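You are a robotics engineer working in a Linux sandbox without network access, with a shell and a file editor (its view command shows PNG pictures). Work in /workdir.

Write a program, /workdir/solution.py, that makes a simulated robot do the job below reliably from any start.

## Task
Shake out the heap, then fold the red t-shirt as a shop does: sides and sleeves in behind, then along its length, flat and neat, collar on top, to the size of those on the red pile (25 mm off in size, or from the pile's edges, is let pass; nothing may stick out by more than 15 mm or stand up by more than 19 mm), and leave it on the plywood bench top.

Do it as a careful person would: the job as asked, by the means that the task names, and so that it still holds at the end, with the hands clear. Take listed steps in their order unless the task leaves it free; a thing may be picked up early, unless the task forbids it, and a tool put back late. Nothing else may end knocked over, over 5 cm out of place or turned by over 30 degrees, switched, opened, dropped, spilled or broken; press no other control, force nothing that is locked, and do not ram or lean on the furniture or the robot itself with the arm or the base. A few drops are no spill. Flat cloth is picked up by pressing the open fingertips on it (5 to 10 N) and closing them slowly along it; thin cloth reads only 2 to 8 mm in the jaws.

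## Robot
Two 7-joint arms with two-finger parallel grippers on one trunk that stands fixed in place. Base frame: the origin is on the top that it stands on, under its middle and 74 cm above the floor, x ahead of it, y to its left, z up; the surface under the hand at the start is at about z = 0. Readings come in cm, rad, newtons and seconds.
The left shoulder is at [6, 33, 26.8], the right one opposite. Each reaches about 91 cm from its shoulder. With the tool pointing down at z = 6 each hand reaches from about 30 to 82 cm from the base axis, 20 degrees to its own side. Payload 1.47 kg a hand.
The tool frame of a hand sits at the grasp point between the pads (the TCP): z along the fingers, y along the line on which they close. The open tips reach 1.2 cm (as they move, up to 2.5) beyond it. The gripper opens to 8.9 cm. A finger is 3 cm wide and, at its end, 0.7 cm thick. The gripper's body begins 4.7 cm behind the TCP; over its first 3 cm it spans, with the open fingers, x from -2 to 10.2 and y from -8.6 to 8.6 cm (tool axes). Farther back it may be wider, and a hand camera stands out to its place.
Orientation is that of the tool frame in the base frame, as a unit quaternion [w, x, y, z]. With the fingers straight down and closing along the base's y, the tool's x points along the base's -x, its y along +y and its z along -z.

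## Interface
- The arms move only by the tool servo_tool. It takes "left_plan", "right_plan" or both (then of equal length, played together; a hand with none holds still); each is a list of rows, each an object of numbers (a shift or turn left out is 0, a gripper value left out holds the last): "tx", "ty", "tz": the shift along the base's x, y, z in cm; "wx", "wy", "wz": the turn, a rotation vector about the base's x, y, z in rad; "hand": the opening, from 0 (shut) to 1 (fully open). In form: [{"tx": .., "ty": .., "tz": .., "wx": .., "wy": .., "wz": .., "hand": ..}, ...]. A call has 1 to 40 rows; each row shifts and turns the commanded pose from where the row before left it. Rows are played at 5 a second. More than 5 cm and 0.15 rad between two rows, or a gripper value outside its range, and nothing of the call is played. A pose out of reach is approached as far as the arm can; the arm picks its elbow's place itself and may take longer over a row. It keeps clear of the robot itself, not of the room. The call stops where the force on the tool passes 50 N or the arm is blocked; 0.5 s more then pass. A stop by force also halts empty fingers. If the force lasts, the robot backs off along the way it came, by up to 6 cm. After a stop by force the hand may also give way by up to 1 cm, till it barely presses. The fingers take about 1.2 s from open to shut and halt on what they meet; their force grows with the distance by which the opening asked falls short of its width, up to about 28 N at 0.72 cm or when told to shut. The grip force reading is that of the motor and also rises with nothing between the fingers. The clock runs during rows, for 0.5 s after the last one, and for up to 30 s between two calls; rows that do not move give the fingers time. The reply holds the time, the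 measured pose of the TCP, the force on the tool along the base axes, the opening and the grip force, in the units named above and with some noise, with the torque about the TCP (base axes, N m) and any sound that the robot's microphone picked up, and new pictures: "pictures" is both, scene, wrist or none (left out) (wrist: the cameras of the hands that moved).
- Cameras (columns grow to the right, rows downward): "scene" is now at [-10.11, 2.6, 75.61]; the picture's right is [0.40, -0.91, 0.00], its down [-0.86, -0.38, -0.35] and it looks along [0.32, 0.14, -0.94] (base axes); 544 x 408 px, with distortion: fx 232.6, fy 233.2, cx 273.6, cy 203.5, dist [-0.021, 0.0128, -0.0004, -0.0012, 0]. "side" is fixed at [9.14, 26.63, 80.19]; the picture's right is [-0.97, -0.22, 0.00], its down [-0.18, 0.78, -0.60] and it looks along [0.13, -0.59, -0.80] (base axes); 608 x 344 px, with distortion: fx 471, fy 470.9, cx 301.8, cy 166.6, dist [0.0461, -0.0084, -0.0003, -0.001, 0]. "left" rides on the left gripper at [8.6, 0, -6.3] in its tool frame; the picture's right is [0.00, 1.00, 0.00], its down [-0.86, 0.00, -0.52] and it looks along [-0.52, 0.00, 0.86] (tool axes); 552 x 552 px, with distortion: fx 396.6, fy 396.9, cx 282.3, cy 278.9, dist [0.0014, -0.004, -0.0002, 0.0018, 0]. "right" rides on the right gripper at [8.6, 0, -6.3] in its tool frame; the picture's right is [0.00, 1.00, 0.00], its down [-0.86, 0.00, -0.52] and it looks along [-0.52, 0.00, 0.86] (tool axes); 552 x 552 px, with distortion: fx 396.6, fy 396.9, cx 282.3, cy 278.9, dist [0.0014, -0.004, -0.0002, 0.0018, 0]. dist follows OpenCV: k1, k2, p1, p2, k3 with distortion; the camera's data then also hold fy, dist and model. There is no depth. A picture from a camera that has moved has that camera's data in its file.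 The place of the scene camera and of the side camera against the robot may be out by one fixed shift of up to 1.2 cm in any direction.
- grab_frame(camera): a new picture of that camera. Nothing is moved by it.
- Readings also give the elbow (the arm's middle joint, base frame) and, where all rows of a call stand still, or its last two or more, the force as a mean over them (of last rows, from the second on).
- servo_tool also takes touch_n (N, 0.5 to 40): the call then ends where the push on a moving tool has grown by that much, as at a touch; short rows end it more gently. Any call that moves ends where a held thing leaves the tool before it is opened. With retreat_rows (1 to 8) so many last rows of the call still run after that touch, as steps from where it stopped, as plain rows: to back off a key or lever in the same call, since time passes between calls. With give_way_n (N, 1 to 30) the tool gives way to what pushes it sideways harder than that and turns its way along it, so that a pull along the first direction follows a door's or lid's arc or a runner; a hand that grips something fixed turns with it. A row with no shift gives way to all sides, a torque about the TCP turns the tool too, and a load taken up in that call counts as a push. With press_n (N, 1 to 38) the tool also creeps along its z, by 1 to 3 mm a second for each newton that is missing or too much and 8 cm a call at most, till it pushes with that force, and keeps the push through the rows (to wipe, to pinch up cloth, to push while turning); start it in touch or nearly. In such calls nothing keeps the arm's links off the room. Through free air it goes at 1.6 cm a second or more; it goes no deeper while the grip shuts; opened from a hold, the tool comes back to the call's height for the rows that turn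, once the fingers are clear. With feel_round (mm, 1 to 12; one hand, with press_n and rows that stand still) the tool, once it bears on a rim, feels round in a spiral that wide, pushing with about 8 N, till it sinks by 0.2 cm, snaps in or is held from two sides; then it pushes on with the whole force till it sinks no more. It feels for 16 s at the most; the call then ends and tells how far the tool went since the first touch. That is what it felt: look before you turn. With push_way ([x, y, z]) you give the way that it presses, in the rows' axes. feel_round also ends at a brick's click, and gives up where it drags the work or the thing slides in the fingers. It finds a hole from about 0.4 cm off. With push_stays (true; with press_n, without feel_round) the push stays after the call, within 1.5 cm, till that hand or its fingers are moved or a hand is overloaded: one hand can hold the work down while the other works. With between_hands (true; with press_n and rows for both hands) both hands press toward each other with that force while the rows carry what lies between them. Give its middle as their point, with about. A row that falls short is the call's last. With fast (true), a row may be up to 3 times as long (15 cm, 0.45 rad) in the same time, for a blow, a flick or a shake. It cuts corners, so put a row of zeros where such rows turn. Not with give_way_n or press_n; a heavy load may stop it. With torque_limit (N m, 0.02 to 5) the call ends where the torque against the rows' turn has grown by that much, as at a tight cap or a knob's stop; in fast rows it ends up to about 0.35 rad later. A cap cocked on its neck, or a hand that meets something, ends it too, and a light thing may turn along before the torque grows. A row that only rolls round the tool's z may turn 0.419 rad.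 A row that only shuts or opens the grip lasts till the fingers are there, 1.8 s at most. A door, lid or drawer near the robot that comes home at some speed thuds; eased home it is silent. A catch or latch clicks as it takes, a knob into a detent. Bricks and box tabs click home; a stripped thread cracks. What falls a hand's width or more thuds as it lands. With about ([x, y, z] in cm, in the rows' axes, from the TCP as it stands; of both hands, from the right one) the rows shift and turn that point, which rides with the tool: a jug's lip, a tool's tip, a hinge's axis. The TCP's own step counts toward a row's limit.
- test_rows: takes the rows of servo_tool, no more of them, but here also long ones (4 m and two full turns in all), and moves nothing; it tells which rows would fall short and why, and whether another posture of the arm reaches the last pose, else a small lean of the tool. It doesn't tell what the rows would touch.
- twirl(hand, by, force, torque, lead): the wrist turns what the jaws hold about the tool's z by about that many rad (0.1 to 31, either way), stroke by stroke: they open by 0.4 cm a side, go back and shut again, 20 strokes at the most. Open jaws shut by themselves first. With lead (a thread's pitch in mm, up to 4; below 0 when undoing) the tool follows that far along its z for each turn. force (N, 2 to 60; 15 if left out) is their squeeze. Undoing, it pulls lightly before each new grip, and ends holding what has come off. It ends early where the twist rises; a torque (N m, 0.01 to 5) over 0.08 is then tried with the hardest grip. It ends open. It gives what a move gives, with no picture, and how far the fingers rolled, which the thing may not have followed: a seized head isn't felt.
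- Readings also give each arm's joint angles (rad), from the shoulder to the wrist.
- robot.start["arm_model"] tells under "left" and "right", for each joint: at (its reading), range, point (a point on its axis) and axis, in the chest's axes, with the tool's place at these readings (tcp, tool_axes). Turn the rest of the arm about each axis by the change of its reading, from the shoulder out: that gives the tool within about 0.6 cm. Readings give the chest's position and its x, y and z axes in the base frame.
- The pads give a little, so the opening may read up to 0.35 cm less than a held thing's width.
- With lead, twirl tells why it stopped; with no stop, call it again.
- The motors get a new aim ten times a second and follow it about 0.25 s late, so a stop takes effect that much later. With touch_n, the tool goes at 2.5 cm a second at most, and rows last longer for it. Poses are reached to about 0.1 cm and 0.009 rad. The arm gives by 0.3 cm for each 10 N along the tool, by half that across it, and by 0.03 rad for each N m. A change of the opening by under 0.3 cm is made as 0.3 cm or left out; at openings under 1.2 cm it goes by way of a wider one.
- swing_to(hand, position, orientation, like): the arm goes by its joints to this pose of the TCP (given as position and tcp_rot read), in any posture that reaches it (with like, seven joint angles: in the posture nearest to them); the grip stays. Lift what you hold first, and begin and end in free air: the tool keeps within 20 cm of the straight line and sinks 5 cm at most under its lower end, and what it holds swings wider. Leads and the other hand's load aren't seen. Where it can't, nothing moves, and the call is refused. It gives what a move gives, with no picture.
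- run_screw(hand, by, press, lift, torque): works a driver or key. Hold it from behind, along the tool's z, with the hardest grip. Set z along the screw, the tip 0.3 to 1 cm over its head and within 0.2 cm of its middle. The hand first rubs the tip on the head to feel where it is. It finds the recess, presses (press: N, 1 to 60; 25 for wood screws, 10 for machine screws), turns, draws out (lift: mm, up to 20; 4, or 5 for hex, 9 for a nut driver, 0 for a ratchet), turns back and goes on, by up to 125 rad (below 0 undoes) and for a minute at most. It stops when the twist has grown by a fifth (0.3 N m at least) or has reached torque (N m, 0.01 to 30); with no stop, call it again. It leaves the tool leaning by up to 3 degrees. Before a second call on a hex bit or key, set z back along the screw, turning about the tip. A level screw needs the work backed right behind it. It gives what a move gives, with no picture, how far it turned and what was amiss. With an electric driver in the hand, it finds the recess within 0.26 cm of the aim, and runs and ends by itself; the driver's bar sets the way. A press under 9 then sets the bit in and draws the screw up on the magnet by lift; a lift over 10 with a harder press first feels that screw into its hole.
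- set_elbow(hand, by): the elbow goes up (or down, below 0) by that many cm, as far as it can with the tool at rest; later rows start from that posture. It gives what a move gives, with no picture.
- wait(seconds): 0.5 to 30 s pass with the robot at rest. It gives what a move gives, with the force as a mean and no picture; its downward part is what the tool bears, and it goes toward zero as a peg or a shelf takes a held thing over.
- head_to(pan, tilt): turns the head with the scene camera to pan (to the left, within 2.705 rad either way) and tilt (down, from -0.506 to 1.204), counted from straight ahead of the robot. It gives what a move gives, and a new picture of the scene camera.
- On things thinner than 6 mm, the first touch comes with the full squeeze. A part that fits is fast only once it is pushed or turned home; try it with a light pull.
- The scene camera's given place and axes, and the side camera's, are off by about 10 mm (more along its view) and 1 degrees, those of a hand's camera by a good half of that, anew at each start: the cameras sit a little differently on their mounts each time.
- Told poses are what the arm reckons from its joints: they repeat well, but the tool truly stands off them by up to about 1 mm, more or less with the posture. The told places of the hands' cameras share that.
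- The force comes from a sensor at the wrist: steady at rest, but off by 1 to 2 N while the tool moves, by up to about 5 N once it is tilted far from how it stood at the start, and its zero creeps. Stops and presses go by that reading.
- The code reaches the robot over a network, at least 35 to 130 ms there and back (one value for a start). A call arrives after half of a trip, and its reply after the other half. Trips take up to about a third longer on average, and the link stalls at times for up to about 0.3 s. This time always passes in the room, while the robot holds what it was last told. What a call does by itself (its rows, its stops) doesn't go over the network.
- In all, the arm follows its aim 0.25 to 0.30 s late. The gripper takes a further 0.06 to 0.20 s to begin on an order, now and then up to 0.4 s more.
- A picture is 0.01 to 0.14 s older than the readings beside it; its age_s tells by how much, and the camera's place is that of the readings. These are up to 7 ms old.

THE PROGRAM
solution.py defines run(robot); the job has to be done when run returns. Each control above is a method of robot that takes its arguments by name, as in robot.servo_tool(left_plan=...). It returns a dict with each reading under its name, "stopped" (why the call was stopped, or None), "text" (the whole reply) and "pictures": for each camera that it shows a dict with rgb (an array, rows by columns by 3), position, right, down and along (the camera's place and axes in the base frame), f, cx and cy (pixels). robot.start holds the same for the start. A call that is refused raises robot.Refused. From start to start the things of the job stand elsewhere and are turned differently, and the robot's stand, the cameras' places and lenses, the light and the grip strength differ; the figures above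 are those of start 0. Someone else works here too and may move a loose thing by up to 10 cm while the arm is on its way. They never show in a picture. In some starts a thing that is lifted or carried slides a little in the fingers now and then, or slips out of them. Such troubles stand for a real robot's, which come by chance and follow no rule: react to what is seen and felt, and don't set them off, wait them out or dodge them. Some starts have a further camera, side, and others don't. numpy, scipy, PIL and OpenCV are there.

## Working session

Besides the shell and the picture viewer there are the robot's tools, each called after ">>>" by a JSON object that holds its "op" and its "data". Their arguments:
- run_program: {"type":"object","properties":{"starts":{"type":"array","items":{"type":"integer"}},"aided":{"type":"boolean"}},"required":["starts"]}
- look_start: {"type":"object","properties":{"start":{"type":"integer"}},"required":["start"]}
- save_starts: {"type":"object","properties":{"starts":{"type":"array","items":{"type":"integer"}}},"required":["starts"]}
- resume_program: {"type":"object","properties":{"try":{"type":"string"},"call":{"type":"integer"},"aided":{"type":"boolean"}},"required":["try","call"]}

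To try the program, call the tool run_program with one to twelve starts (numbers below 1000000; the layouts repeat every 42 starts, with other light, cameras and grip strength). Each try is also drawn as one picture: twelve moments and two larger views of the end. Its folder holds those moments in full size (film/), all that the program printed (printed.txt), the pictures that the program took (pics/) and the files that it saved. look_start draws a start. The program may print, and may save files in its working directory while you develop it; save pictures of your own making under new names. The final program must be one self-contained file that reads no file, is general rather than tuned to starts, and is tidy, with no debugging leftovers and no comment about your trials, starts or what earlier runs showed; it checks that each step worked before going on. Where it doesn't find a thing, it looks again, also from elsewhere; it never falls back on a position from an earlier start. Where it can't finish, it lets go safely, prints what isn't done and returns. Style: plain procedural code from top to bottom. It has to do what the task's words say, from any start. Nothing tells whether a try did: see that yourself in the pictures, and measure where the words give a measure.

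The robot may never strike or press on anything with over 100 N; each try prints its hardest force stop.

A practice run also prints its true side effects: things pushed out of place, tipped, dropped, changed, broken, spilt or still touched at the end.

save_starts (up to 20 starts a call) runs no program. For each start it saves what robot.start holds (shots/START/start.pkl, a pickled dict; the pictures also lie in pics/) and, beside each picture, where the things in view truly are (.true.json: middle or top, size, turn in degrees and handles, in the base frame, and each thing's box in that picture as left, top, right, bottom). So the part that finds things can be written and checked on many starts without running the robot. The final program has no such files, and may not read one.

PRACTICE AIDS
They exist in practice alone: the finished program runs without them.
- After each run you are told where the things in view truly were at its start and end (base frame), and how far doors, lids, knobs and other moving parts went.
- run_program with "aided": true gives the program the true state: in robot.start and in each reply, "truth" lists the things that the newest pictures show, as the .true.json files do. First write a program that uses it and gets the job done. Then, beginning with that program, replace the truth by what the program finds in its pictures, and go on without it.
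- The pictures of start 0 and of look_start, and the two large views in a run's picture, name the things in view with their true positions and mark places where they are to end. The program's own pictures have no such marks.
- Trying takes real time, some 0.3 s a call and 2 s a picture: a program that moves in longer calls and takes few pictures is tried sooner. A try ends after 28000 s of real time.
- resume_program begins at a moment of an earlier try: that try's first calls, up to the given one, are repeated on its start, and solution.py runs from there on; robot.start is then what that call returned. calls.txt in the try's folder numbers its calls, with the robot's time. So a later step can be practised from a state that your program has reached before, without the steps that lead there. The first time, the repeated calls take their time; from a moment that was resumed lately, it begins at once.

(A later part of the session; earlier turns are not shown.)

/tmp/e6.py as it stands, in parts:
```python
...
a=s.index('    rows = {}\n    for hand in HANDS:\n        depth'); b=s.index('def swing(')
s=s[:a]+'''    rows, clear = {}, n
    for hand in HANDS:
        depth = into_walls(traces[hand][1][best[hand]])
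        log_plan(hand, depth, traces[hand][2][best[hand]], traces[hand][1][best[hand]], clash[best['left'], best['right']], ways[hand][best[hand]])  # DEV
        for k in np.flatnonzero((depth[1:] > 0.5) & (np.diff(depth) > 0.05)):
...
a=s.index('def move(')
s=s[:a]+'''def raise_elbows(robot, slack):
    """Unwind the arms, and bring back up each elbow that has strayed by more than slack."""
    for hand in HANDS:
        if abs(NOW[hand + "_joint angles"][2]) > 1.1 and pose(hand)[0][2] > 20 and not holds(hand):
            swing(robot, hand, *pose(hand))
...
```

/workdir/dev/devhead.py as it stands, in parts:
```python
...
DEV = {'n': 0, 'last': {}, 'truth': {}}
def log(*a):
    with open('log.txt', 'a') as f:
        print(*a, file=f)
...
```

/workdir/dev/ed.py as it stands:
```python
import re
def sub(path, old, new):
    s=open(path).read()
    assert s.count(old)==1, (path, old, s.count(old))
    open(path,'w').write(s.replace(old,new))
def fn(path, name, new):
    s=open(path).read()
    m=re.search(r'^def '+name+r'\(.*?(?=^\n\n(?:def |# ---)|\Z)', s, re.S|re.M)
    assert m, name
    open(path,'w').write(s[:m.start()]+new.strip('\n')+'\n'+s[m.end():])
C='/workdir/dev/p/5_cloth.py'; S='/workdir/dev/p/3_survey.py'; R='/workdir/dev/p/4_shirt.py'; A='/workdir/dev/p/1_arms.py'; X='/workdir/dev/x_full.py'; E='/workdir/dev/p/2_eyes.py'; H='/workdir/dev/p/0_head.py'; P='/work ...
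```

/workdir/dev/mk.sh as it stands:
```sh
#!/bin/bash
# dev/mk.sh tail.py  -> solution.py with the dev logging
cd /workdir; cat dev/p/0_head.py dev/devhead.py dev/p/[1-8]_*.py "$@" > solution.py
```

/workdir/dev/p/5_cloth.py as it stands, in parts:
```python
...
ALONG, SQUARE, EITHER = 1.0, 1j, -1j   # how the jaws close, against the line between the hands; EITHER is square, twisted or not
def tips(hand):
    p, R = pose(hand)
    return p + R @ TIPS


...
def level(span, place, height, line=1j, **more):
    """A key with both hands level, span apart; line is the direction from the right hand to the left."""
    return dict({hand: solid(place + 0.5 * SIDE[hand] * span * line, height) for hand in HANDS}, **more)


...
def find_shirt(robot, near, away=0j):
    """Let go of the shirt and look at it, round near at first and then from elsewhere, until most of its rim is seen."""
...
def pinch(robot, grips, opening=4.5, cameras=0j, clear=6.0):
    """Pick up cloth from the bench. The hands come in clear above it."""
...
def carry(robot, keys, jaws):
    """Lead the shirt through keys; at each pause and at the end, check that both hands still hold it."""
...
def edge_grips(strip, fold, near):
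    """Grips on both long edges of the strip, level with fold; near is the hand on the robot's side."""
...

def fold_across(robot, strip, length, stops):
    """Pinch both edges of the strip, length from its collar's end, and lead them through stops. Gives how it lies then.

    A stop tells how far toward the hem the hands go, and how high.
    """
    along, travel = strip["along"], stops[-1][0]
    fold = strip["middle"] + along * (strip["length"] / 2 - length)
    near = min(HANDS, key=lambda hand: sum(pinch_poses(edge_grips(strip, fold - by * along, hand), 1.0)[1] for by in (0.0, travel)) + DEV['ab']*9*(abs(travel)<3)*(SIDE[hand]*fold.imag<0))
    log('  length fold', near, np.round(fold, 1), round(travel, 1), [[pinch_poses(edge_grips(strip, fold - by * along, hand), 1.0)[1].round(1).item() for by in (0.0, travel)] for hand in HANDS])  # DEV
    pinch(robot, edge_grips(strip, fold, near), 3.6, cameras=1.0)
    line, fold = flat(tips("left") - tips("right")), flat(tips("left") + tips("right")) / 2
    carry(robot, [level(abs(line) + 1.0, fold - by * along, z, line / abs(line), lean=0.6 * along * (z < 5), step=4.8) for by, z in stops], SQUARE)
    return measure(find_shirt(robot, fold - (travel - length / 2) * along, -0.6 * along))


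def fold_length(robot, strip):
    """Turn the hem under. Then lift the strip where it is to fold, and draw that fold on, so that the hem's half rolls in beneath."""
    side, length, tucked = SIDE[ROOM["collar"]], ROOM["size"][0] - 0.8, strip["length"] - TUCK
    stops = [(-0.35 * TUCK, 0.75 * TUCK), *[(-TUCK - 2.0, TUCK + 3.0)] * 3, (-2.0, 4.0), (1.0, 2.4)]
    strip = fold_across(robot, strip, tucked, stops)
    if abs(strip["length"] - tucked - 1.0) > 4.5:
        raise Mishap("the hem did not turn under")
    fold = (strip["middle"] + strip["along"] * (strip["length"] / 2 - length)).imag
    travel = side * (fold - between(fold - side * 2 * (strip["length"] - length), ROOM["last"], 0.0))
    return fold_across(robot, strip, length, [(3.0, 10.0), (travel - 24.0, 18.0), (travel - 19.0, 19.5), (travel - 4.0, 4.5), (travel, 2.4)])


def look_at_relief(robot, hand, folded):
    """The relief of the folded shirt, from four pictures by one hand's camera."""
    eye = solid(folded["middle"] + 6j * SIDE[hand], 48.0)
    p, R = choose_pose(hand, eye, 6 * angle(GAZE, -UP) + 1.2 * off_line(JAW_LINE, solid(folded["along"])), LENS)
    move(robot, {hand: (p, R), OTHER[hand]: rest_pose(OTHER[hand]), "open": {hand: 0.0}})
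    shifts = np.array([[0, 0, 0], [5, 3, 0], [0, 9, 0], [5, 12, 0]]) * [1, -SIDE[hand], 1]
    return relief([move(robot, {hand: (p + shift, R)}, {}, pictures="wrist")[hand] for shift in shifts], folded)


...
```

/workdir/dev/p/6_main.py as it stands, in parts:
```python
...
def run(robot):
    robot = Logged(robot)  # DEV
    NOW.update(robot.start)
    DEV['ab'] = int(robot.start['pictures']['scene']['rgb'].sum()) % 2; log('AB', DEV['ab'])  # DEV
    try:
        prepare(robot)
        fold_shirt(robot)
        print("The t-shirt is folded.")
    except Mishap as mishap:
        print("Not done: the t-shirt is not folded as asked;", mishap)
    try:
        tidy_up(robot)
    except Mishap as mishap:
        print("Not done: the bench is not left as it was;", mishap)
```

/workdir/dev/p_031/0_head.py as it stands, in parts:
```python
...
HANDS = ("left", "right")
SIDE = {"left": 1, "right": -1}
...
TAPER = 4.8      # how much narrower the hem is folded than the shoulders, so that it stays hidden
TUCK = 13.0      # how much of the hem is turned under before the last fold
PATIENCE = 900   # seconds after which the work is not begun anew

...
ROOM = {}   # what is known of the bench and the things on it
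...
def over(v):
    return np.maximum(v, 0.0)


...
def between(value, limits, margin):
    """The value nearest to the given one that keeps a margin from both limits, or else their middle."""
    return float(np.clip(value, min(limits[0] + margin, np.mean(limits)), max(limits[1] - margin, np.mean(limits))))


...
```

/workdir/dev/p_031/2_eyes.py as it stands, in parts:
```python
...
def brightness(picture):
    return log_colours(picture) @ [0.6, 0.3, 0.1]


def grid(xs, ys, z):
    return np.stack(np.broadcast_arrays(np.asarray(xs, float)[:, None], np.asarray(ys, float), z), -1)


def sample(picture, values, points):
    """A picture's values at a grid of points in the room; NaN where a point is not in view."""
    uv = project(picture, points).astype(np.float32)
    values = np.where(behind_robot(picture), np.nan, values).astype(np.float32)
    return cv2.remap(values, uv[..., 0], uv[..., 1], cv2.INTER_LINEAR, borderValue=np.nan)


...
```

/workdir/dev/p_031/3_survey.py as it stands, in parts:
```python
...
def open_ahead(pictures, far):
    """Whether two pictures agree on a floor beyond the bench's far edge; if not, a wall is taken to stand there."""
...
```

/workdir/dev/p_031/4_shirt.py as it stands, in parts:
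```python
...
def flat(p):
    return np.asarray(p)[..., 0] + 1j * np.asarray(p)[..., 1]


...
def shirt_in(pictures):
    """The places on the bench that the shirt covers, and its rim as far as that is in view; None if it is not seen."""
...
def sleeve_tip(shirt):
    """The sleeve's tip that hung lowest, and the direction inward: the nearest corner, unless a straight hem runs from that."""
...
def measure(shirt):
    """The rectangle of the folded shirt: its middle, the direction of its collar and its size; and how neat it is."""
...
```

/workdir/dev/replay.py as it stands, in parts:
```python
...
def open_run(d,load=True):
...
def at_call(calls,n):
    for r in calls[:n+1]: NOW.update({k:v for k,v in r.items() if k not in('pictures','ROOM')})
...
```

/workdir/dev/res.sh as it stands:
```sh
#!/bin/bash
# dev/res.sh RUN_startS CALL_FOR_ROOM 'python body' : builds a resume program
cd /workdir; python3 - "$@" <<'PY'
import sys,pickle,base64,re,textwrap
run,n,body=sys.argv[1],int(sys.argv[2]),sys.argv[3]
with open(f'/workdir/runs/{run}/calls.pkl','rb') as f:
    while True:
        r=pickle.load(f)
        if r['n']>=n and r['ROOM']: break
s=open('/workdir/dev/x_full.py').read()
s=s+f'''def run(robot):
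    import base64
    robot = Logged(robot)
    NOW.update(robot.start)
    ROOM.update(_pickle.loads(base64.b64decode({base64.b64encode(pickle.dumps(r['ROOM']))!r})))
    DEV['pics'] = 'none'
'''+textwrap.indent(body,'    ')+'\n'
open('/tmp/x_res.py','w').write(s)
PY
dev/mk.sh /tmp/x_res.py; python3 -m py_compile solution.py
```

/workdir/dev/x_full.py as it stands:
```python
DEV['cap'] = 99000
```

View /workdir/dev/t.png

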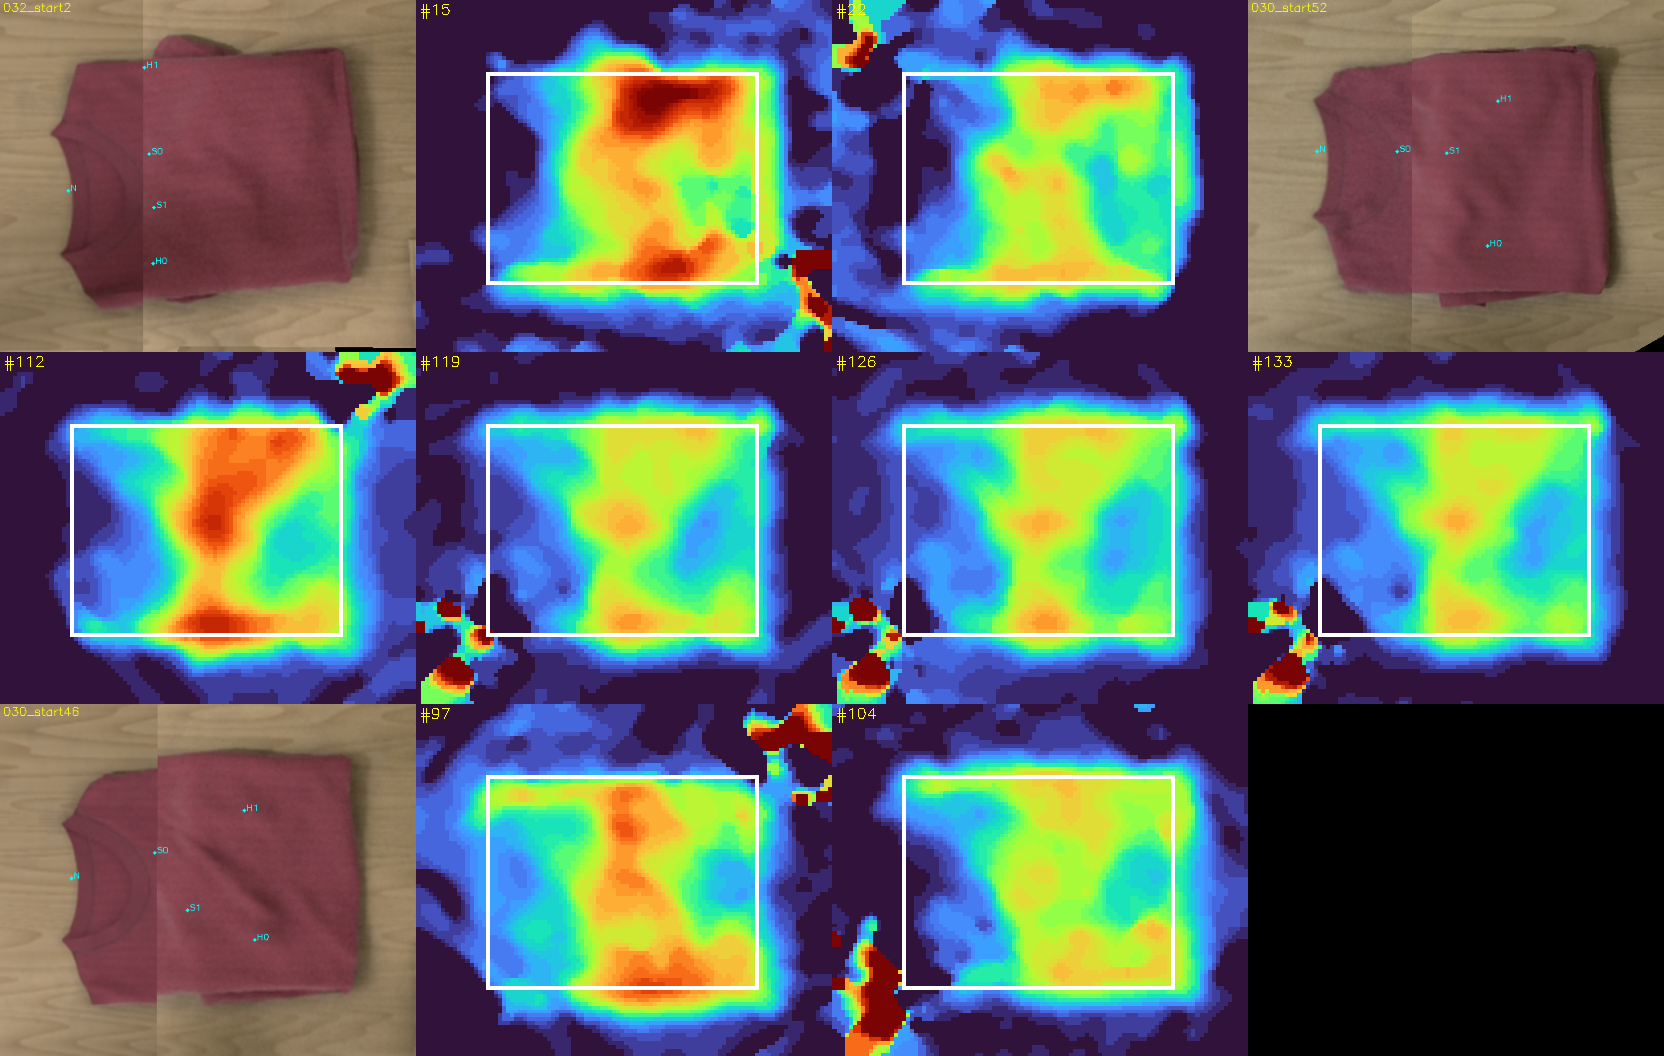

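```bash
cd /workdir; export OPENBLAS_NUM_THREADS=1; grep -E '^    T|length fold|measured' runs/027_start2/log.txt | awk '!a[$0]++' | cut -c1-200 | sed -n '3,7p;$p'; cp -r dev/p dev/p_tuck; python3 - <<'E'
exec(open('dev/ed.py').read())
s=open(C).read()
i,j=s.index('def fold_across'),s.index('def look_at_relief')
s=s[:i]+'''def fold_length(robot, strip):
    """Lift the strip a little where it is to fold, draw it back, then on over the hem, so that the hem's half rolls in beneath."""
    along, side, length = strip["along"], SIDE[ROOM["collar"]], ROOM["size"][0] - 0.8
    fold = strip["middle"] + along * (strip["length"] / 2 - length)
    travel = side * (fold.imag - between(fold.imag - 33.0 * side, ROOM["last"], 0.0))
    back, near = max(5.0, DEV.get('stroke', 45.0) - travel), HANDS[int(fold.imag - side * travel / 2 > 0)]
    log('  length fold', near, np.round(fold, 1), round(travel, 1), round(back, 1))  # DEV
    pinch(robot, edge_grips(strip, fold, near), 3.6, cameras=1.0)
    line, fold = flat(tips("left") - tips("right")), flat(tips("left") + tips("right")) / 2
    stops = [(-0.65 * back, 11.0), (-back, 12.0), (travel - 33.0, 13.0), (travel - 23.0, 19.0), (travel - 19.0, 19.0), (travel - 4.0, 4.5), (travel, 2.4)]
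    if 'stops' in DEV: stops = DEV['stops'](back, travel)  # DEV
    carry(robot, [level(abs(line) + 1.0, fold - by * along, z, line / abs(line), lean=0.6 * along * (z < 5), step=DEV.get('step', 9.0)) for by, z in stops], SQUARE)
    return measure(find_shirt(robot, fold - (travel - length / 2) * along, -0.6 * along))


'''+s[j:]
open(C,'w').write(s)
sub(H,"TUCK = 13.0      # how much of the hem is turned under before the last fold\n","")
sub('dev/p/6_main.py',"    DEV['ab'] = int(robot.start['pictures']['scene']['rgb'].sum()) % 2; log('AB', DEV['ab'])  # DEV\n","")
E
cat > dev/lf.sh <<'E'
#!/bin/bash
# dev/lf.sh 'DEV settings' 'last statement'
cat > /tmp/body.py <<F
ROOM['boxes'].pop('pole'); ROOM['boxes'].update(trunk=np.array([[-12, -4, 0], [6, 4, 35.0]]), neck=np.array([[-14, -4, 0], [2.5, 4, 80]]))
ROOM['tried'] = []; DEV['pics'] = 'both'
$1
try:
    strip = measure(find_shirt(robot, 41 + 0j))
    folded = fold_length(robot, strip)
    $2
except Mishap as m:
    print(m)
F
dev/res.sh 027_start2 0 "$(cat /tmp/body.py)"
E
chmod +x dev/lf.sh; dev/lf.sh "DEV['stroke'] = 57.0; DEV['step'] = 6.5" "log('  relief', np.percentile(look_at_relief(robot, 'right', folded)[1], [10, 25, 50, 75, 90, 99, 100]))"
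```

```text
    T [[35.0, -24.0, 0.2], [45.4, -23.8, 0.1], [38.1, -14.9, 0.1], [44.0, -13.7, 0.7]] neck [39.8, -3.1, 0.2] open 0.31 top 4.4 box [[26.0, -5.2, 1.2], [28.1, -38.0, 2.6], [55.4, -37.7, 2.3], [55.4, -
  measured {'middle': (41.2-20.8j), 'along': (-0.03+1j), 'length': 37.6, 'width': 29.8, 'beyond': 1.0, 'collar': 0.99, 'rib': 2.9000000953674316, 'creases': 6.699999809265137} taper 2.7 neck (17.1+0.6
    T [[35.3, -24.0, 0.2], [45.7, -23.8, 0.1], [38.3, -14.7, 0.1], [44.2, -13.3, 0.7]] neck [39.9, -2.8, 0.2] open 0.31 top 3.7 box [[26.1, -5.3, 1.2], [28.2, -37.7, 1.7], [55.5, -37.3, 2.6], [55.5, -
    T [[35.4, -24.0, 0.2], [45.7, -23.8, 0.1], [38.3, -14.5, 0.1], [44.3, -13.2, 0.6]] neck [40.0, -2.6, 0.2] open 0.31 top 3.5 box [[26.1, -5.2, 1.1], [28.3, -37.8, 1.5], [55.6, -37.1, 2.0], [55.6, -
    T [[35.5, -23.9, 0.2], [45.8, -23.8, 0.1], [38.4, -14.4, 0.1], [44.4, -13.1, 0.6]] neck [40.0, -2.5, 0.2] open 0.31 top 3.5 box [[26.1, -5.0, 1.1], [27.3, -36.9, 1.8], [55.6, -37.1, 2.0], [55.6, -
  measured {'middle': (41.4-20.5j), 'along': (-0.03+1j), 'length': 38.1, 'width': 30.0, 'beyond': 0.6, 'collar': 1.0, 'rib': 2.799999952316284, 'creases': 9.300000190734863} taper 3.2 neck (17.3+0.7j)
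```

>>> {"op": "resume_program", "data": {"try": "025_start2", "call": 62, "aided": true}}

```text
start 2: the program ran to its end; ended at 231 s after 12 calls; force stops 0; side effects: shirt basket was pushed out of place; picture: runs/033_start2/film.png
truly, at the start (base frame, cm): plywood bench top top [34.0, -27.0, 0.0], turned -90.0 degrees; red t-shirt middle [19.4, -11.6, 4.6], its own corners (two of the hem, then the upper outer ends) [[29.2, -15.9, 0.2], [26.0, -14.0, 0.2], [29.0, -7.7, 3.0], [28.9, -9.0, 0.4]], the middle of its top edge [13.5, -9.5, 7.9], 12% lying open; washing basket middle [33.4, 15.3, 4.3], turned 176.0 degrees; folded red t-shirt middle [16.5, -68.6, 3.7], turned -83.0 degrees; folded red t-shirt middle [18.0, -67.3, 1.7], turned -86.0 degrees; shirt board middle [17.2, -68.1, 0.4], turned -84.0 degrees
truly, at the end (base frame, cm): plywood bench top top [34.0, -27.0, 0.0], turned -90.0 degrees; red t-shirt middle [42.1, -22.5, 1.4], its own corners (two of the hem, then the upper outer ends) [[37.3, -21.4, 0.2], [48.0, -18.6, 0.1], [38.3, -14.6, 0.8], [45.2, -14.2, 1.5]], the middle of its top edge [41.0, -3.7, 0.2], 31% lying open
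```

```bash
cd /workdir; grep -E '^    T|length fold|measured|relief \[|WARN' runs/033_start2/log.txt | awk '!a[$0]++' | cut -c1-330 | tail -n +3; export OPENBLAS_NUM_THREADS=1; dev/mk.sh dev/x_full.py; COLS=4 timeout 300 python3 dev/relief.py 033_start2 | tail -3
```

```text
  length fold left (41-3.3j) 33.9 23.1
    T [[37.3, -21.4, 0.1], [48.0, -18.6, 0.1], [38.3, -14.7, 0.9], [45.2, -14.3, 1.6]] neck [41.0, -3.7, 0.2] open 0.3 top 4.0 box [[27.1, -5.4, 1.3], [27.1, -37.7, 1.1], [56.3, -37.8, 2.3], [56.4, -4.5, 1.2]] 
#6 [  158 cpu 0.9] 219.2 15rows look_down<find_shirt<fold_length  WARN {'l clash': 2.4, 'r clash': 2.4} 
    T [[37.3, -21.4, 0.2], [48.0, -18.6, 0.1], [38.3, -14.6, 0.8], [45.2, -14.2, 1.5]] neck [41.0, -3.7, 0.2] open 0.31 top 4.3 box [[27.0, -5.4, 1.2], [27.2, -37.7, 1.0], [56.4, -38.2, 1.6], [56.4, -4.5, 1.1]] 
  measured {'middle': (42-21j), 'along': (-0.02+1j), 'length': 36.7, 'width': 30.2, 'beyond': 1.0, 'collar': 0.99, 'rib': 3.0999999046325684, 'creases': 8.399999618530273} taper 1.7 neck (16.6+0.4j) spreads [[-1.4, -0.8, 1.2, 1.7], [-0.6, -0.3, 0.8, 1.0], [-0.4, -0.2, 0.3, 0.4], [-0.5, -0.3, 0.2, 0.3]]
  relief [0.8 1.7 2.4 3.2 3.6 4.5 4.8]
033_start2 9 true 4.3 pct [0.8 1.7 2.4 3.2 3.6 4.5 4.8] Q 2.79
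```

View /workdir/dev/t.png

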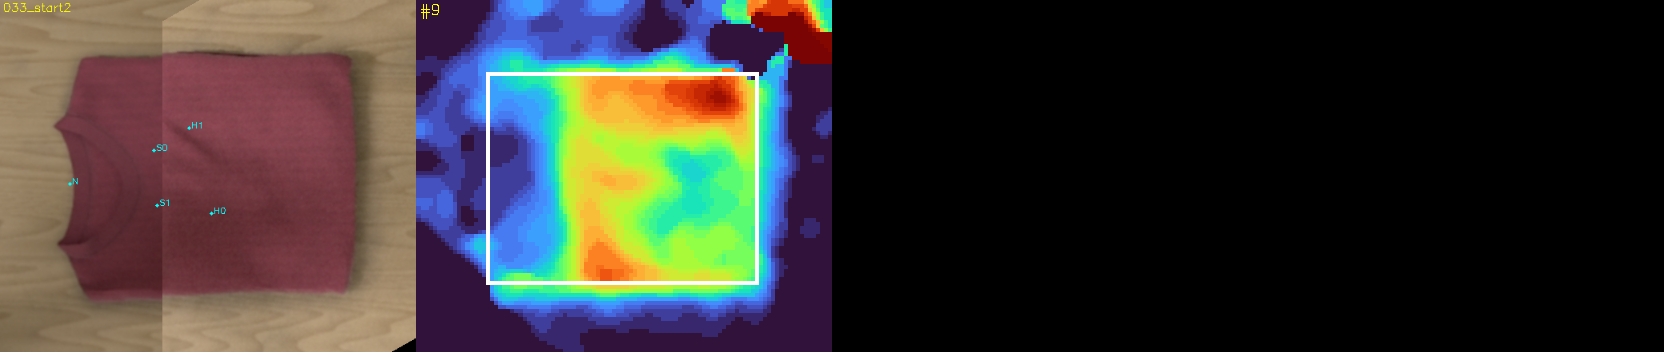

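```bash
cd /workdir; export OPENBLAS_NUM_THREADS=1; TAG='find_shirt<shake_by|lay_spread' COLS=3 STEP=0.2 timeout 400 python3 dev/spr.py 031 '48 50 52 53 67' 2>&1 | tail -8; grep 'length fold' runs/0{29,30}_*/log.txt
```

```text
runs/030_start46/log.txt:  length fold left (41.9-3.9j) 37.2 7.8
runs/030_start48/log.txt:  length fold left (40.9-34.9j) 34.5 10.5
runs/030_start52/log.txt:  length fold left (40.9-5.1j) 33.0 12.0
```

View /workdir/dev/t.png

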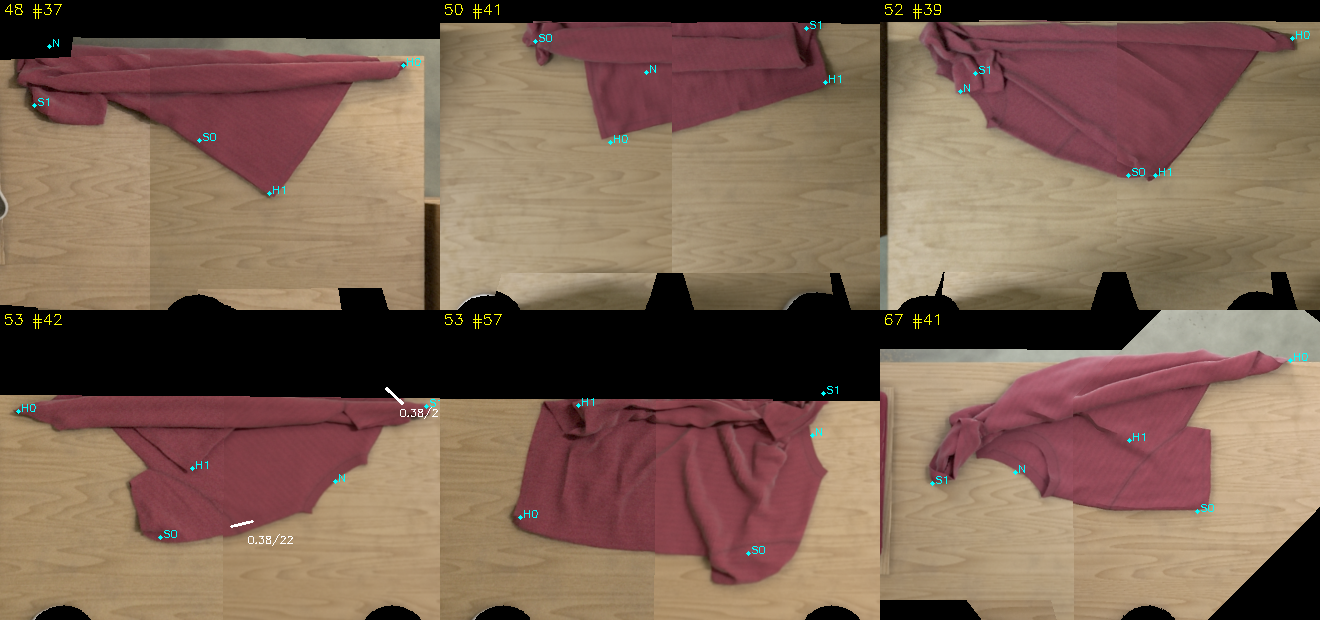

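```bash
cd /workdir; export OPENBLAS_NUM_THREADS=1; cat > /tmp/q.py <<'E'
import sys
sys.argv=sys.argv[:1]; __name__='x'
exec(open('/workdir/dev/tops.py').read())
log=lambda *a:None
for d,n in (('031_start48',37),('031_start50',41),('031_start52',39),('031_start67',41),('031_start53',42)):
    calls=open_run(d); at_call(calls,n)
    sh=shirt_in([p for c,p in calls[n]['pictures'].items() if c in HANDS]); T=calls[n]['T']
    tip,inw=sleeve_tip(sh); c=flat(np.array(T['own_corners']))
    print(d,round(sh['area']),np.round(tip),dict(zip(('H0','H1','S1','S0'),abs(c-tip).round(1).tolist())))
E
python3 /tmp/q.py; for s in 46 48 52 50 67; do echo == $s; grep -E "measured|  work" runs/030_start$s/log.txt | sed -E "s/'middle.*'length'/L/; s/, 'collar.*taper/ taper/; s/neck.*//; s/'middle.*//" | cut -c1-120; done; grep -h "  work" runs/031_*/log.txt
```

```text
031_start48 1184 (51-1j) {'H0': 74.1, 'H1': 50.0, 'S1': 0.4, 'S0': 33.5}
031_start50 1017 (43+9j) {'H0': 0.7, 'H1': 45.1, 'S1': 46.0, 'S0': 25.3}
031_start52 1532 (48+23j) {'H0': 65.2, 'H1': 37.2, 'S1': 9.5, 'S0': 32.0}
031_start67 1362 (33-44j) {'H0': 33.9, 'H1': 20.3, 'S1': 54.7, 'S0': 1.9}
031_start53 1346 (26+14j) {'H0': 38.1, 'H1': 16.0, 'S1': 59.9, 'S0': 0.8}
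== 46
  work {'free': [-46.7, 38.5], 'size': [36.8, 28.0], 
  measured {L: 66.8, 'width': 28.8, 'beyond': 0.6 taper -0.3 
  measured {L: 36.8, 'width': 30.6, 'beyond': 1.3 taper -2.6 
  measured {L: 37.0, 'width': 31.0, 'beyond': 1.1 taper -4.1 
== 48
  work {'free': [-76.0, 1.6], 'size': [36.9, 28.3], 
  measured {L: 67.1, 'width': 26.4, 'beyond': 1.4 taper -1.4 
  measured {L: 35.7, 'width': 27.1, 'beyond': 3.7 taper -1.7 
  measured {L: 35.8, 'width': 27.8, 'beyond': 3.6 taper -4.3 
== 52
  work {'free': [-47.2, 44.5], 'size': [37.4, 28.8], 
  measured {L: 66.2, 'width': 28.3, 'beyond': 1.1 taper -2.4 
  measured {L: 37.0, 'width': 30.4, 'beyond': 1.3 taper -7.1 
  measured {L: 37.2, 'width': 30.7, 'beyond': 1.0 taper -6.5 
== 50
  work {'free': [-47.1, 39.0], 'size': [36.8, 28.4], 
  measured {L: 67.9, 'width': 30.9, 'beyond': 1.5 taper -2.5 
  measured {L: 67.8, 'width': 31.0, 'beyond': 0.9 taper -0.1 
== 67
  work {'free': [-65.0, 16.1], 'size': [36.9, 28.1], 
  measured {L: 68.4, 'width': 29.2, 'beyond': 1.8 taper -0.4 
  measured {L: 66.8, 'width': 28.3, 'beyond': 6.1 taper 9.5 
  work {'free': [-46.9, 38.5], 'size': [36.8, 28.0], 'middle': -1.5, 'lay_end': 63.0, 'last': [-45.9, -40.6]}
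  work {'free': [-76.0, 1.8], 'size': [37.3, 28.5], 'middle': -37.6, 'lay_end': 57.0, 'last': [0.2, 0.8]}
  work {'free': [-47.0, 39.5], 'size': [37.0, 28.5], 'middle': -1.5, 'lay_end': 63.0, 'last': [-46.0, -37.2]}
  work {'free': [-47.3, 38.5], 'size': [37.3, 28.8], 'middle': -1.5, 'lay_end': 63.0, 'last': [-46.3, -35.2]}
  work {'free': [-42.5, 44.6], 'size': [37.1, 28.0], 'middle': 1.5, 'lay_end': 51.5, 'last': [34.1, 43.6]}
  work {'free': [-65.5, 16.1], 'size': [36.8, 28.3], 'middle': -23.2, 'lay_end': 57.5, 'last': [-2.5, 15.1]}
```

```bash
cd /workdir; for d in runs/02[89]_* runs/03[01]_*; do echo "$(basename $d | sed 's/_start/:/') $(grep -m1 '  floor' $d/log.txt | sed 's/floor//') $(grep -m1 '  bench' $d/log.txt | awk '{print $2}')"; done | awk '{print}' | column -c 200; cat dev/p/2_eyes.py; ls shots | wc -l
```

```text
# ---------------------------------------------------------------- seeing

LENS = np.array([8.6, 0.0, -6.3])             # a hand camera's place in its tool frame
GAZE = AXES @ np.array([-0.33, 0.0, 0.94])    # the middle of what it sees ahead of the fingers


def view_pose(hand, eye, target):
    return choose_pose(hand, eye, 2 * angle(GAZE, np.subtract(target, eye)), LENS)


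def camera_axes(picture):
    return np.array([picture["right"], picture["down"], picture["along"]], float)


def camera_matrix(picture):
    return np.array([[picture["f"], 0, picture["cx"]], [0, picture.get("fy", picture["f"]), picture["cy"]], [0, 0, 1.0]])


def project(picture, points):
    seen = (np.asarray(points, float) - picture["position"]) @ camera_axes(picture).T
    x, y = (np.clip(seen[..., k] / np.maximum(seen[..., 2], 1e-3), -2, 2) for k in (0, 1))
    k1, k2, p1, p2, k3 = picture.get("dist", np.zeros(5))
    r2 = x * x + y * y
    gain = 1 + r2 * (k1 + r2 * (k2 + r2 * k3))
    bent = np.stack([x * gain + 2 * p1 * x * y + p2 * (r2 + 2 * x * x), y * gain + p1 * (r2 + 2 * y * y) + 2 * p2 * x * y], -1)
    K = camera_matrix(picture)
    return bent * [K[0, 0], K[1, 1]] + K[:2, 2]


def rays(picture, pixels):
    flat = cv2.undistortPoints(np.asarray(pixels, float).reshape(-1, 1, 2), camera_matrix(picture),
                               np.asarray(picture.get("dist", np.zeros(5)), float)).reshape(-1, 2)
    return unit(np.c_[flat, np.ones(len(flat))] @ camera_axes(picture))


def behind_robot(picture):
    """The pixels of a picture that the robot covers."""
    if "covered" in picture:
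        return picture["covered"]
    covered = np.zeros(picture["rgb"].shape[:2], np.uint8)
    readings = picture["readings"]
    balls = [((4.0 - 0.15 * z, 0.0, z), 4.5) for z in range(0, 60, 4)]
    for hand in HANDS:
        p, R, points, _ = chain(hand, np.array([readings[hand + "_joint angles"]]))
        arm = list(zip(arm_balls(hand, points[:, 3], points[:, 5], p, R)[0], np.minimum(BALL_RADII, 7.0) + 0.5))
        balls += [(at_height(shoulder_of(hand), z), 7.0) for z in range(2, 28, 5)] + (arm[:5] if hand == picture["name"] else arm)
    for middle, radius in balls:
        seen = camera_axes(picture) @ (np.asarray(middle) - picture["position"])
        if seen[2] > max(radius, 0.55 * np.linalg.norm(seen)):
            size = picture["f"] * radius / seen[2] * np.sqrt(np.linalg.norm(seen) / seen[2])
            cv2.circle(covered, project(picture, middle).astype(int).tolist(), int(size), 1, -1)
    if picture["name"] in HANDS:
        half = readings[picture["name"] + "_grip_width"] / 22
        side = np.array([[half + 0.10, 0.10], [half + 0.20, 0.45], [half + 0.38, 0.75]])
        outline = np.r_[side, side[::-1] * [-1, 1]] * picture["f"] + [picture["cx"], picture["cy"]]
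        cv2.fillPoly(covered, [outline.astype(np.int32)], 1)
    picture["covered"] = covered > 0
    return picture["covered"]


def log_colours(picture):
    if "colours" not in picture:
        picture["colours"] = np.log(cv2.GaussianBlur(picture["rgb"].astype(np.float32), (0, 0), 0.8) + 4)
    return picture["colours"]


def cleaned(mask, size=3):
    return cv2.morphologyEx(mask.astype(np.uint8), cv2.MORPH_OPEN, cv2.getStructuringElement(cv2.MORPH_ELLIPSE, (size, size)))


def red(picture):
    return cv2.morphologyEx(cleaned(log_colours(picture) @ [1, -1.55, 0.55] > 0.4), cv2.MORPH_CLOSE, np.ones((3, 3), np.uint8))


def warmth(picture):
    return cv2.blur(log_colours(picture) @ [1, -1.25, 0.25], (3, 3))


def greyness(picture):
    """0 for the colour of the bench's wood, 1 for grey."""
    if "greyness" not in picture:
        picture["greyness"] = np.clip((ROOM["wood"][picture["name"]] - warmth(picture)) / 0.11, -0.3, 1.0)
    return picture["greyness"]


def grey(picture):
    return cleaned(greyness(picture) > 0.68, 5)


def brightness(picture):
    return log_colours(picture) @ [0.6, 0.3, 0.1]


def grid(xs, ys, z):
    return np.stack(np.broadcast_arrays(np.asarray(xs, float)[:, None], np.asarray(ys, float), z), -1)


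def sample(picture, values, points):
    """A picture's values at a grid of points in the room; NaN where a point is not in view."""
    uv = project(picture, points).astype(np.float32)
    values = np.where(behind_robot(picture), np.nan, values).astype(np.float32)
    return cv2.remap(values, uv[..., 0], uv[..., 1], cv2.INTER_LINEAR, borderValue=np.nan)


def merged(pictures, quality, points):
    """The mean of a quality, such as red, over the pictures that show each point."""
    layers = np.array([sample(picture, quality(picture), points) for picture in pictures])
    count = np.isfinite(layers).sum(0)
    return np.where(count > 0, np.nansum(layers, 0) / np.maximum(count, 1), np.nan)


def blobs(mask, least):
    """The connected parts of a mask that have at least so many cells, the largest first."""
    count, labels, stats, _ = cv2.connectedComponentsWithStats(mask.astype(np.uint8), connectivity=4)
    return [labels == k for k in 1 + np.argsort(-stats[1:, 4]) if stats[k, 4] >= least]


def rectangle(points):
    """The smallest rectangle round level points: its middle, long axis, length, width and corners."""
    box = cv2.boxPoints(cv2.minAreaRect(np.asarray(points)[:, :2].astype(np.float32))).astype(float)
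    long, short = sorted((box[1] - box[0], box[2] - box[1]), key=np.linalg.norm, reverse=True)
    return {"middle": at_height(box.mean(0), 0), "axis": at_height(unit(long), 0), "length": np.linalg.norm(long),
            "width": np.linalg.norm(short), "corners": box}


def set_box(name, points, top, margin=0.0):
    """Note something that the arms have to keep clear of."""
    ROOM["boxes"][name] = at_height(points.min(0) - margin, -10.0), at_height(points.max(0) + margin, top)

42bash: column: command not found
```

```bash
cd /workdir; for d in runs/01[5-7]_* runs/02[89]_* runs/03[01]_*; do echo "$(basename $d | sed 's/_start/:/') $(grep -m1 '  floor' $d/log.txt | sed 's/floor//') $(grep -m1 '  bench' $d/log.txt | awk '{print $2}')"; done | awk 'NF==5 && ($5<65 || $3>0.15){print}' | paste -sd'|' | fold -w 200; python3 - <<'E'
from PIL import Image
import glob
ims=[]
for d in ('031_start53','030_start53','031_start48','031_start50'):
    fs=sorted(glob.glob(f'runs/{d}/pics/*_left.png'))[4:5]+sorted(glob.glob(f'runs/{d}/pics/*_right.png'))[4:5]
    ims+=fs
print(ims)
W=400
im=Image.new('RGB',(W*4,W*2))
for k,f in enumerate(ims):
    i=Image.open(f).convert('RGB'); i.thumbnail((W,W)); im.paste(i,(k%4*W,k//4*W))
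im.save('dev/t.png')
E
```

```text
015:11    3520 0.8 0.012 60.5|015:17    2880 0.18 0.0019 69.0|015:19    3671 0.69 0.0112 61.0|015:23    3680 0.88 0.0175 60.5|015:39    3680 0.82 0.0127 60.0|015:5    3600 0.97 0.0242 60.5|015:6    36
00 0.72 0.0164 60.5|016:11    3680 0.82 0.0119 60.5|016:17    2880 0.16 0.002 69.0|016:19    3520 0.7 0.0112 61.0|016:23    3680 0.86 0.0178 60.0|016:39    3680 0.79 0.0128 60.0|016:5    3520 0.96 0.0
244 60.5|016:6    3520 0.68 0.0162 60.5|017:11    3680 0.8 0.012 60.5|017:13    2640 0.16 0.0038 73.5|017:17    2880 0.22 0.002 69.0|017:21    2480 0.2 0.0038 74.0|017:23    3680 0.86 0.0177 60.0|017:
25    3600 0.93 0.0169 61.0|017:5    3680 0.93 0.0243 60.5|017:6    3600 0.72 0.0163 60.5|028:12    2640 0.25 0.0048 73.5|028:16    3680 0.61 0.0124 60.0|028:19    3600 0.74 0.0112 61.0|028:20    2720
 0.23 0.0036 72.0|028:37    3520 0.81 0.0125 61.0|028:7    2480 0.2 0.004 74.5|029:103    3741 0.77 0.0117 60.5|029:107    3680 0.95 0.0183 60.0|029:54    2480 0.19 0.0032 73.5|029:58    3600 0.67 0.0
125 60.5|029:79    3520 0.81 0.0118 61.0|030:48    3680 0.92 0.0143 60.5|030:50    2640 0.17 0.0029 73.0|030:53    3600 0.51 0.0117 60.5|030:67    3600 0.77 0.0116 61.0|031:48    3600 0.92 0.0145 60.5
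|031:53    3680 0.49 0.0117 60.5|031:67    3600 0.8 0.0117 61.0
['runs/031_start53/pics/008_left.png', 'runs/031_start53/pics/008_right.png', 'runs/030_start53/pics/008_left.png', 'runs/030_start53/pics/008_right.png', 'runs/031_start48/pics/008_left.png', 'runs/031_start48/pics/008_right.png', 'runs/031_start50/pics/008_left.png', 'runs/031_start50/pics/008_right.png']
```

View /workdir/dev/t.png

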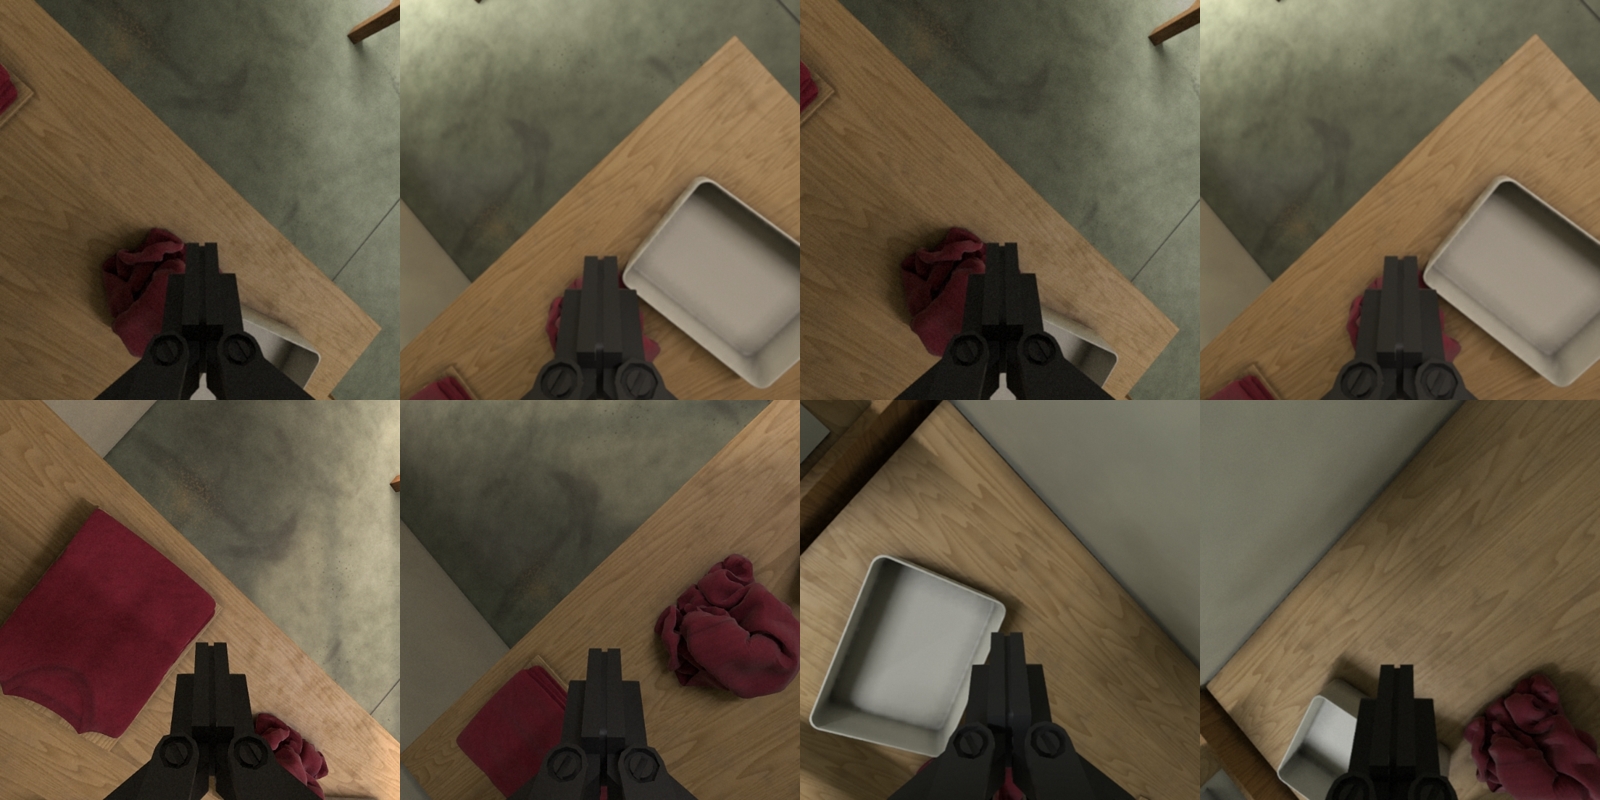

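```bash
cd /workdir; export OPENBLAS_NUM_THREADS=1; python3 - <<'E'
exec(open('dev/ed.py').read())
fn(S,'open_ahead','''def open_ahead(pictures, far):
    """Whether two pictures share the pattern of a floor beyond the bench's far edge; if not, a wall is taken to stand there."""
    floor = grid(np.arange(far + 25, far + 90), np.arange(-40, 40), -74.0)
    layers = [cv2.GaussianBlur(sample(picture, brightness(picture), floor), (7, 7), 1.5) for picture in pictures]
    first, second = [layer - cv2.blur(layer, (11, 1)) for layer in layers]
    products = [first * np.roll(second, shift, (0, 1)) for shift in product(range(-4, 5), repeat=2)]
    shared = max(np.nansum(both) / max(np.isfinite(both).sum(), 1000) for both in products)
    log('  floor', round(float(over(shared) ** 0.5), 4))  # DEV
    return shared > 0.007 ** 2
''')
E
dev/mk.sh dev/x_full.py; cat > /tmp/q.py <<'E'
import sys,glob
sys.argv=sys.argv[:1]; __name__='x'
exec(open('/workdir/dev/tops.py').read())
out=[]
log=lambda *a:out.append(a[1])
res=[]
for d in sorted(glob.glob('runs/02[89]_*')+glob.glob('runs/03[01]_*')):
    d=d[5:]
    calls=open_run(d); n=[r['n'] for r in calls if 'look_round' in r['tag'] and r['pictures']][3]
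    far=[r['ROOM']['far'] for r in calls if r['ROOM'] and 'far' in r['ROOM']][0]
    at_call(calls,n); open_ahead([p for c,p in calls[n]['pictures'].items() if c in HANDS],far); res.append((out[-1],d[-3:],far))
print([(a,b,float(c)) for a,b,c in sorted(res)])
E
timeout 500 python3 /tmp/q.py
```

```text
[]
```

```bash
cd /workdir; export OPENBLAS_NUM_THREADS=1; cat dev/replay.py; sed -i "s#glob.glob('runs/#glob.glob('/workdir/runs/#g; s#d=d\[5:\]#d=d[14:]#" /tmp/q.py; timeout 500 python3 /tmp/q.py
```

```text
"""load pictures of a run as the program sees them: calls = open_run('009_start1'); calls[n]['pictures'][cam]"""
import json,re,ast,cv2,numpy as np,pickle,os,glob,sys
os.makedirs('/tmp/mock',exist_ok=True); _src=open('/workdir/solution.py').read(); os.chdir('/tmp/mock')
exec(_src)
log=print
def open_run(d,load=True):
    d=d if d.startswith('/') else '/workdir/runs/'+d
    calls=[]
    with open(d+'/calls.pkl','rb') as f:
        while True:
            try: calls.append(pickle.load(f))
            except Exception: break
    files={c:sorted(glob.glob(d+f'/pics/*_{c}.png')) for c in ('left','right','scene','side')}
    cur={}
    for r in calls:
        cur=dict(cur,**{k:v for k,v in r.items() if k not in('pictures','ROOM')})
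        r['T']=next((t for t in r.get('truth',[]) if t['name']=='red t-shirt'),None)
        for c,p in r['pictures'].items():
            f=files[c].pop(0) if files[c] else None
            p.update(name=c,readings=cur,file=f,n=r['n'])
            if load and f: p['rgb']=cv2.imread(f)[...,::-1].copy()
    NOW.update(calls[0]); ROOM.clear(); ROOM.update([r['ROOM'] for r in calls if r['ROOM'] is not None][-1])
    return calls
def at_call(calls,n):
    for r in calls[:n+1]: NOW.update({k:v for k,v in r.items() if k not in('pictures','ROOM')})
def sheet(ims,cols,out='/workdir/dev/t.png',scale=1):
    ims=[cv2.resize(i,None,fx=scale,fy=scale,interpolation=cv2.INTER_AREA if scale<1 else cv2.INTER_CUBIC) for i in ims]
    h=max(i.shape[0] for i in ims); w=max(i.shape[1] for i in ims); rows=(len(ims)+cols-1)//cols
    o=np.zeros((rows*h,cols*w,3),np.uint8)
    for k,im in enumerate(ims):
        if im.ndim==2: im=np.dstack([im]*3)
        y=k//cols*h;x=k%cols*w;o[y:y+im.shape[0],x:x+im.shape[1]]=im
    cv2.imwrite(out,o[...,::-1])
def label(im,t,y=14):
    im=np.ascontiguousarray(im); cv2.putText(im,str(t),(3,y),0,0.5,(255,255,0),1); return im
[(0.0007, 't59', 69.5), (0.0008, '101', 68.5), (0.001, 't30', 73.5), (0.001, 't50', 73.0), (0.001, 't51', 74.0), (0.001, 't75', 72.0), (0.0012, 't50', 73.0), (0.0012, 't56', 73.5), (0.0012, 't72', 73.5), (0.0013, 'rt9', 73.5), (0.0013, 't44', 73.0), (0.0013, 't46', 74.0), (0.0013, 't62', 74.0), (0.0014, 't46', 74.5), (0.0014, 't49', 73.0), (0.0014, 't52', 74.0), (0.0015, 't42', 73.0), (0.0015, 't52', 74.0), (0.0016, 't54', 73.5), (0.0017, 'rt7', 74.5), (0.0017, 't20', 72.0), (0.0017, 't43', 74.0), (0.0019, 't12', 73.5), (0.0028, 't55', 74.5), (0.0029, 't45', 73.0), (0.0111, 't67', 61.0), (0.0112, 't19', 61.0), (0.0113, 't67', 61.0), (0.0115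, '103', 60.5), (0.0115, 't79', 61.0), (0.0116, 't37', 61.0), (0.0116, 't53', 60.5), (0.0117, 't16', 60.0), (0.0117, 't53', 60.5), (0.0117, 't58', 60.5), (0.014, 't48', 60.5), (0.0142, 't48', 60.5), (0.0179, '107', 60.0)]
```

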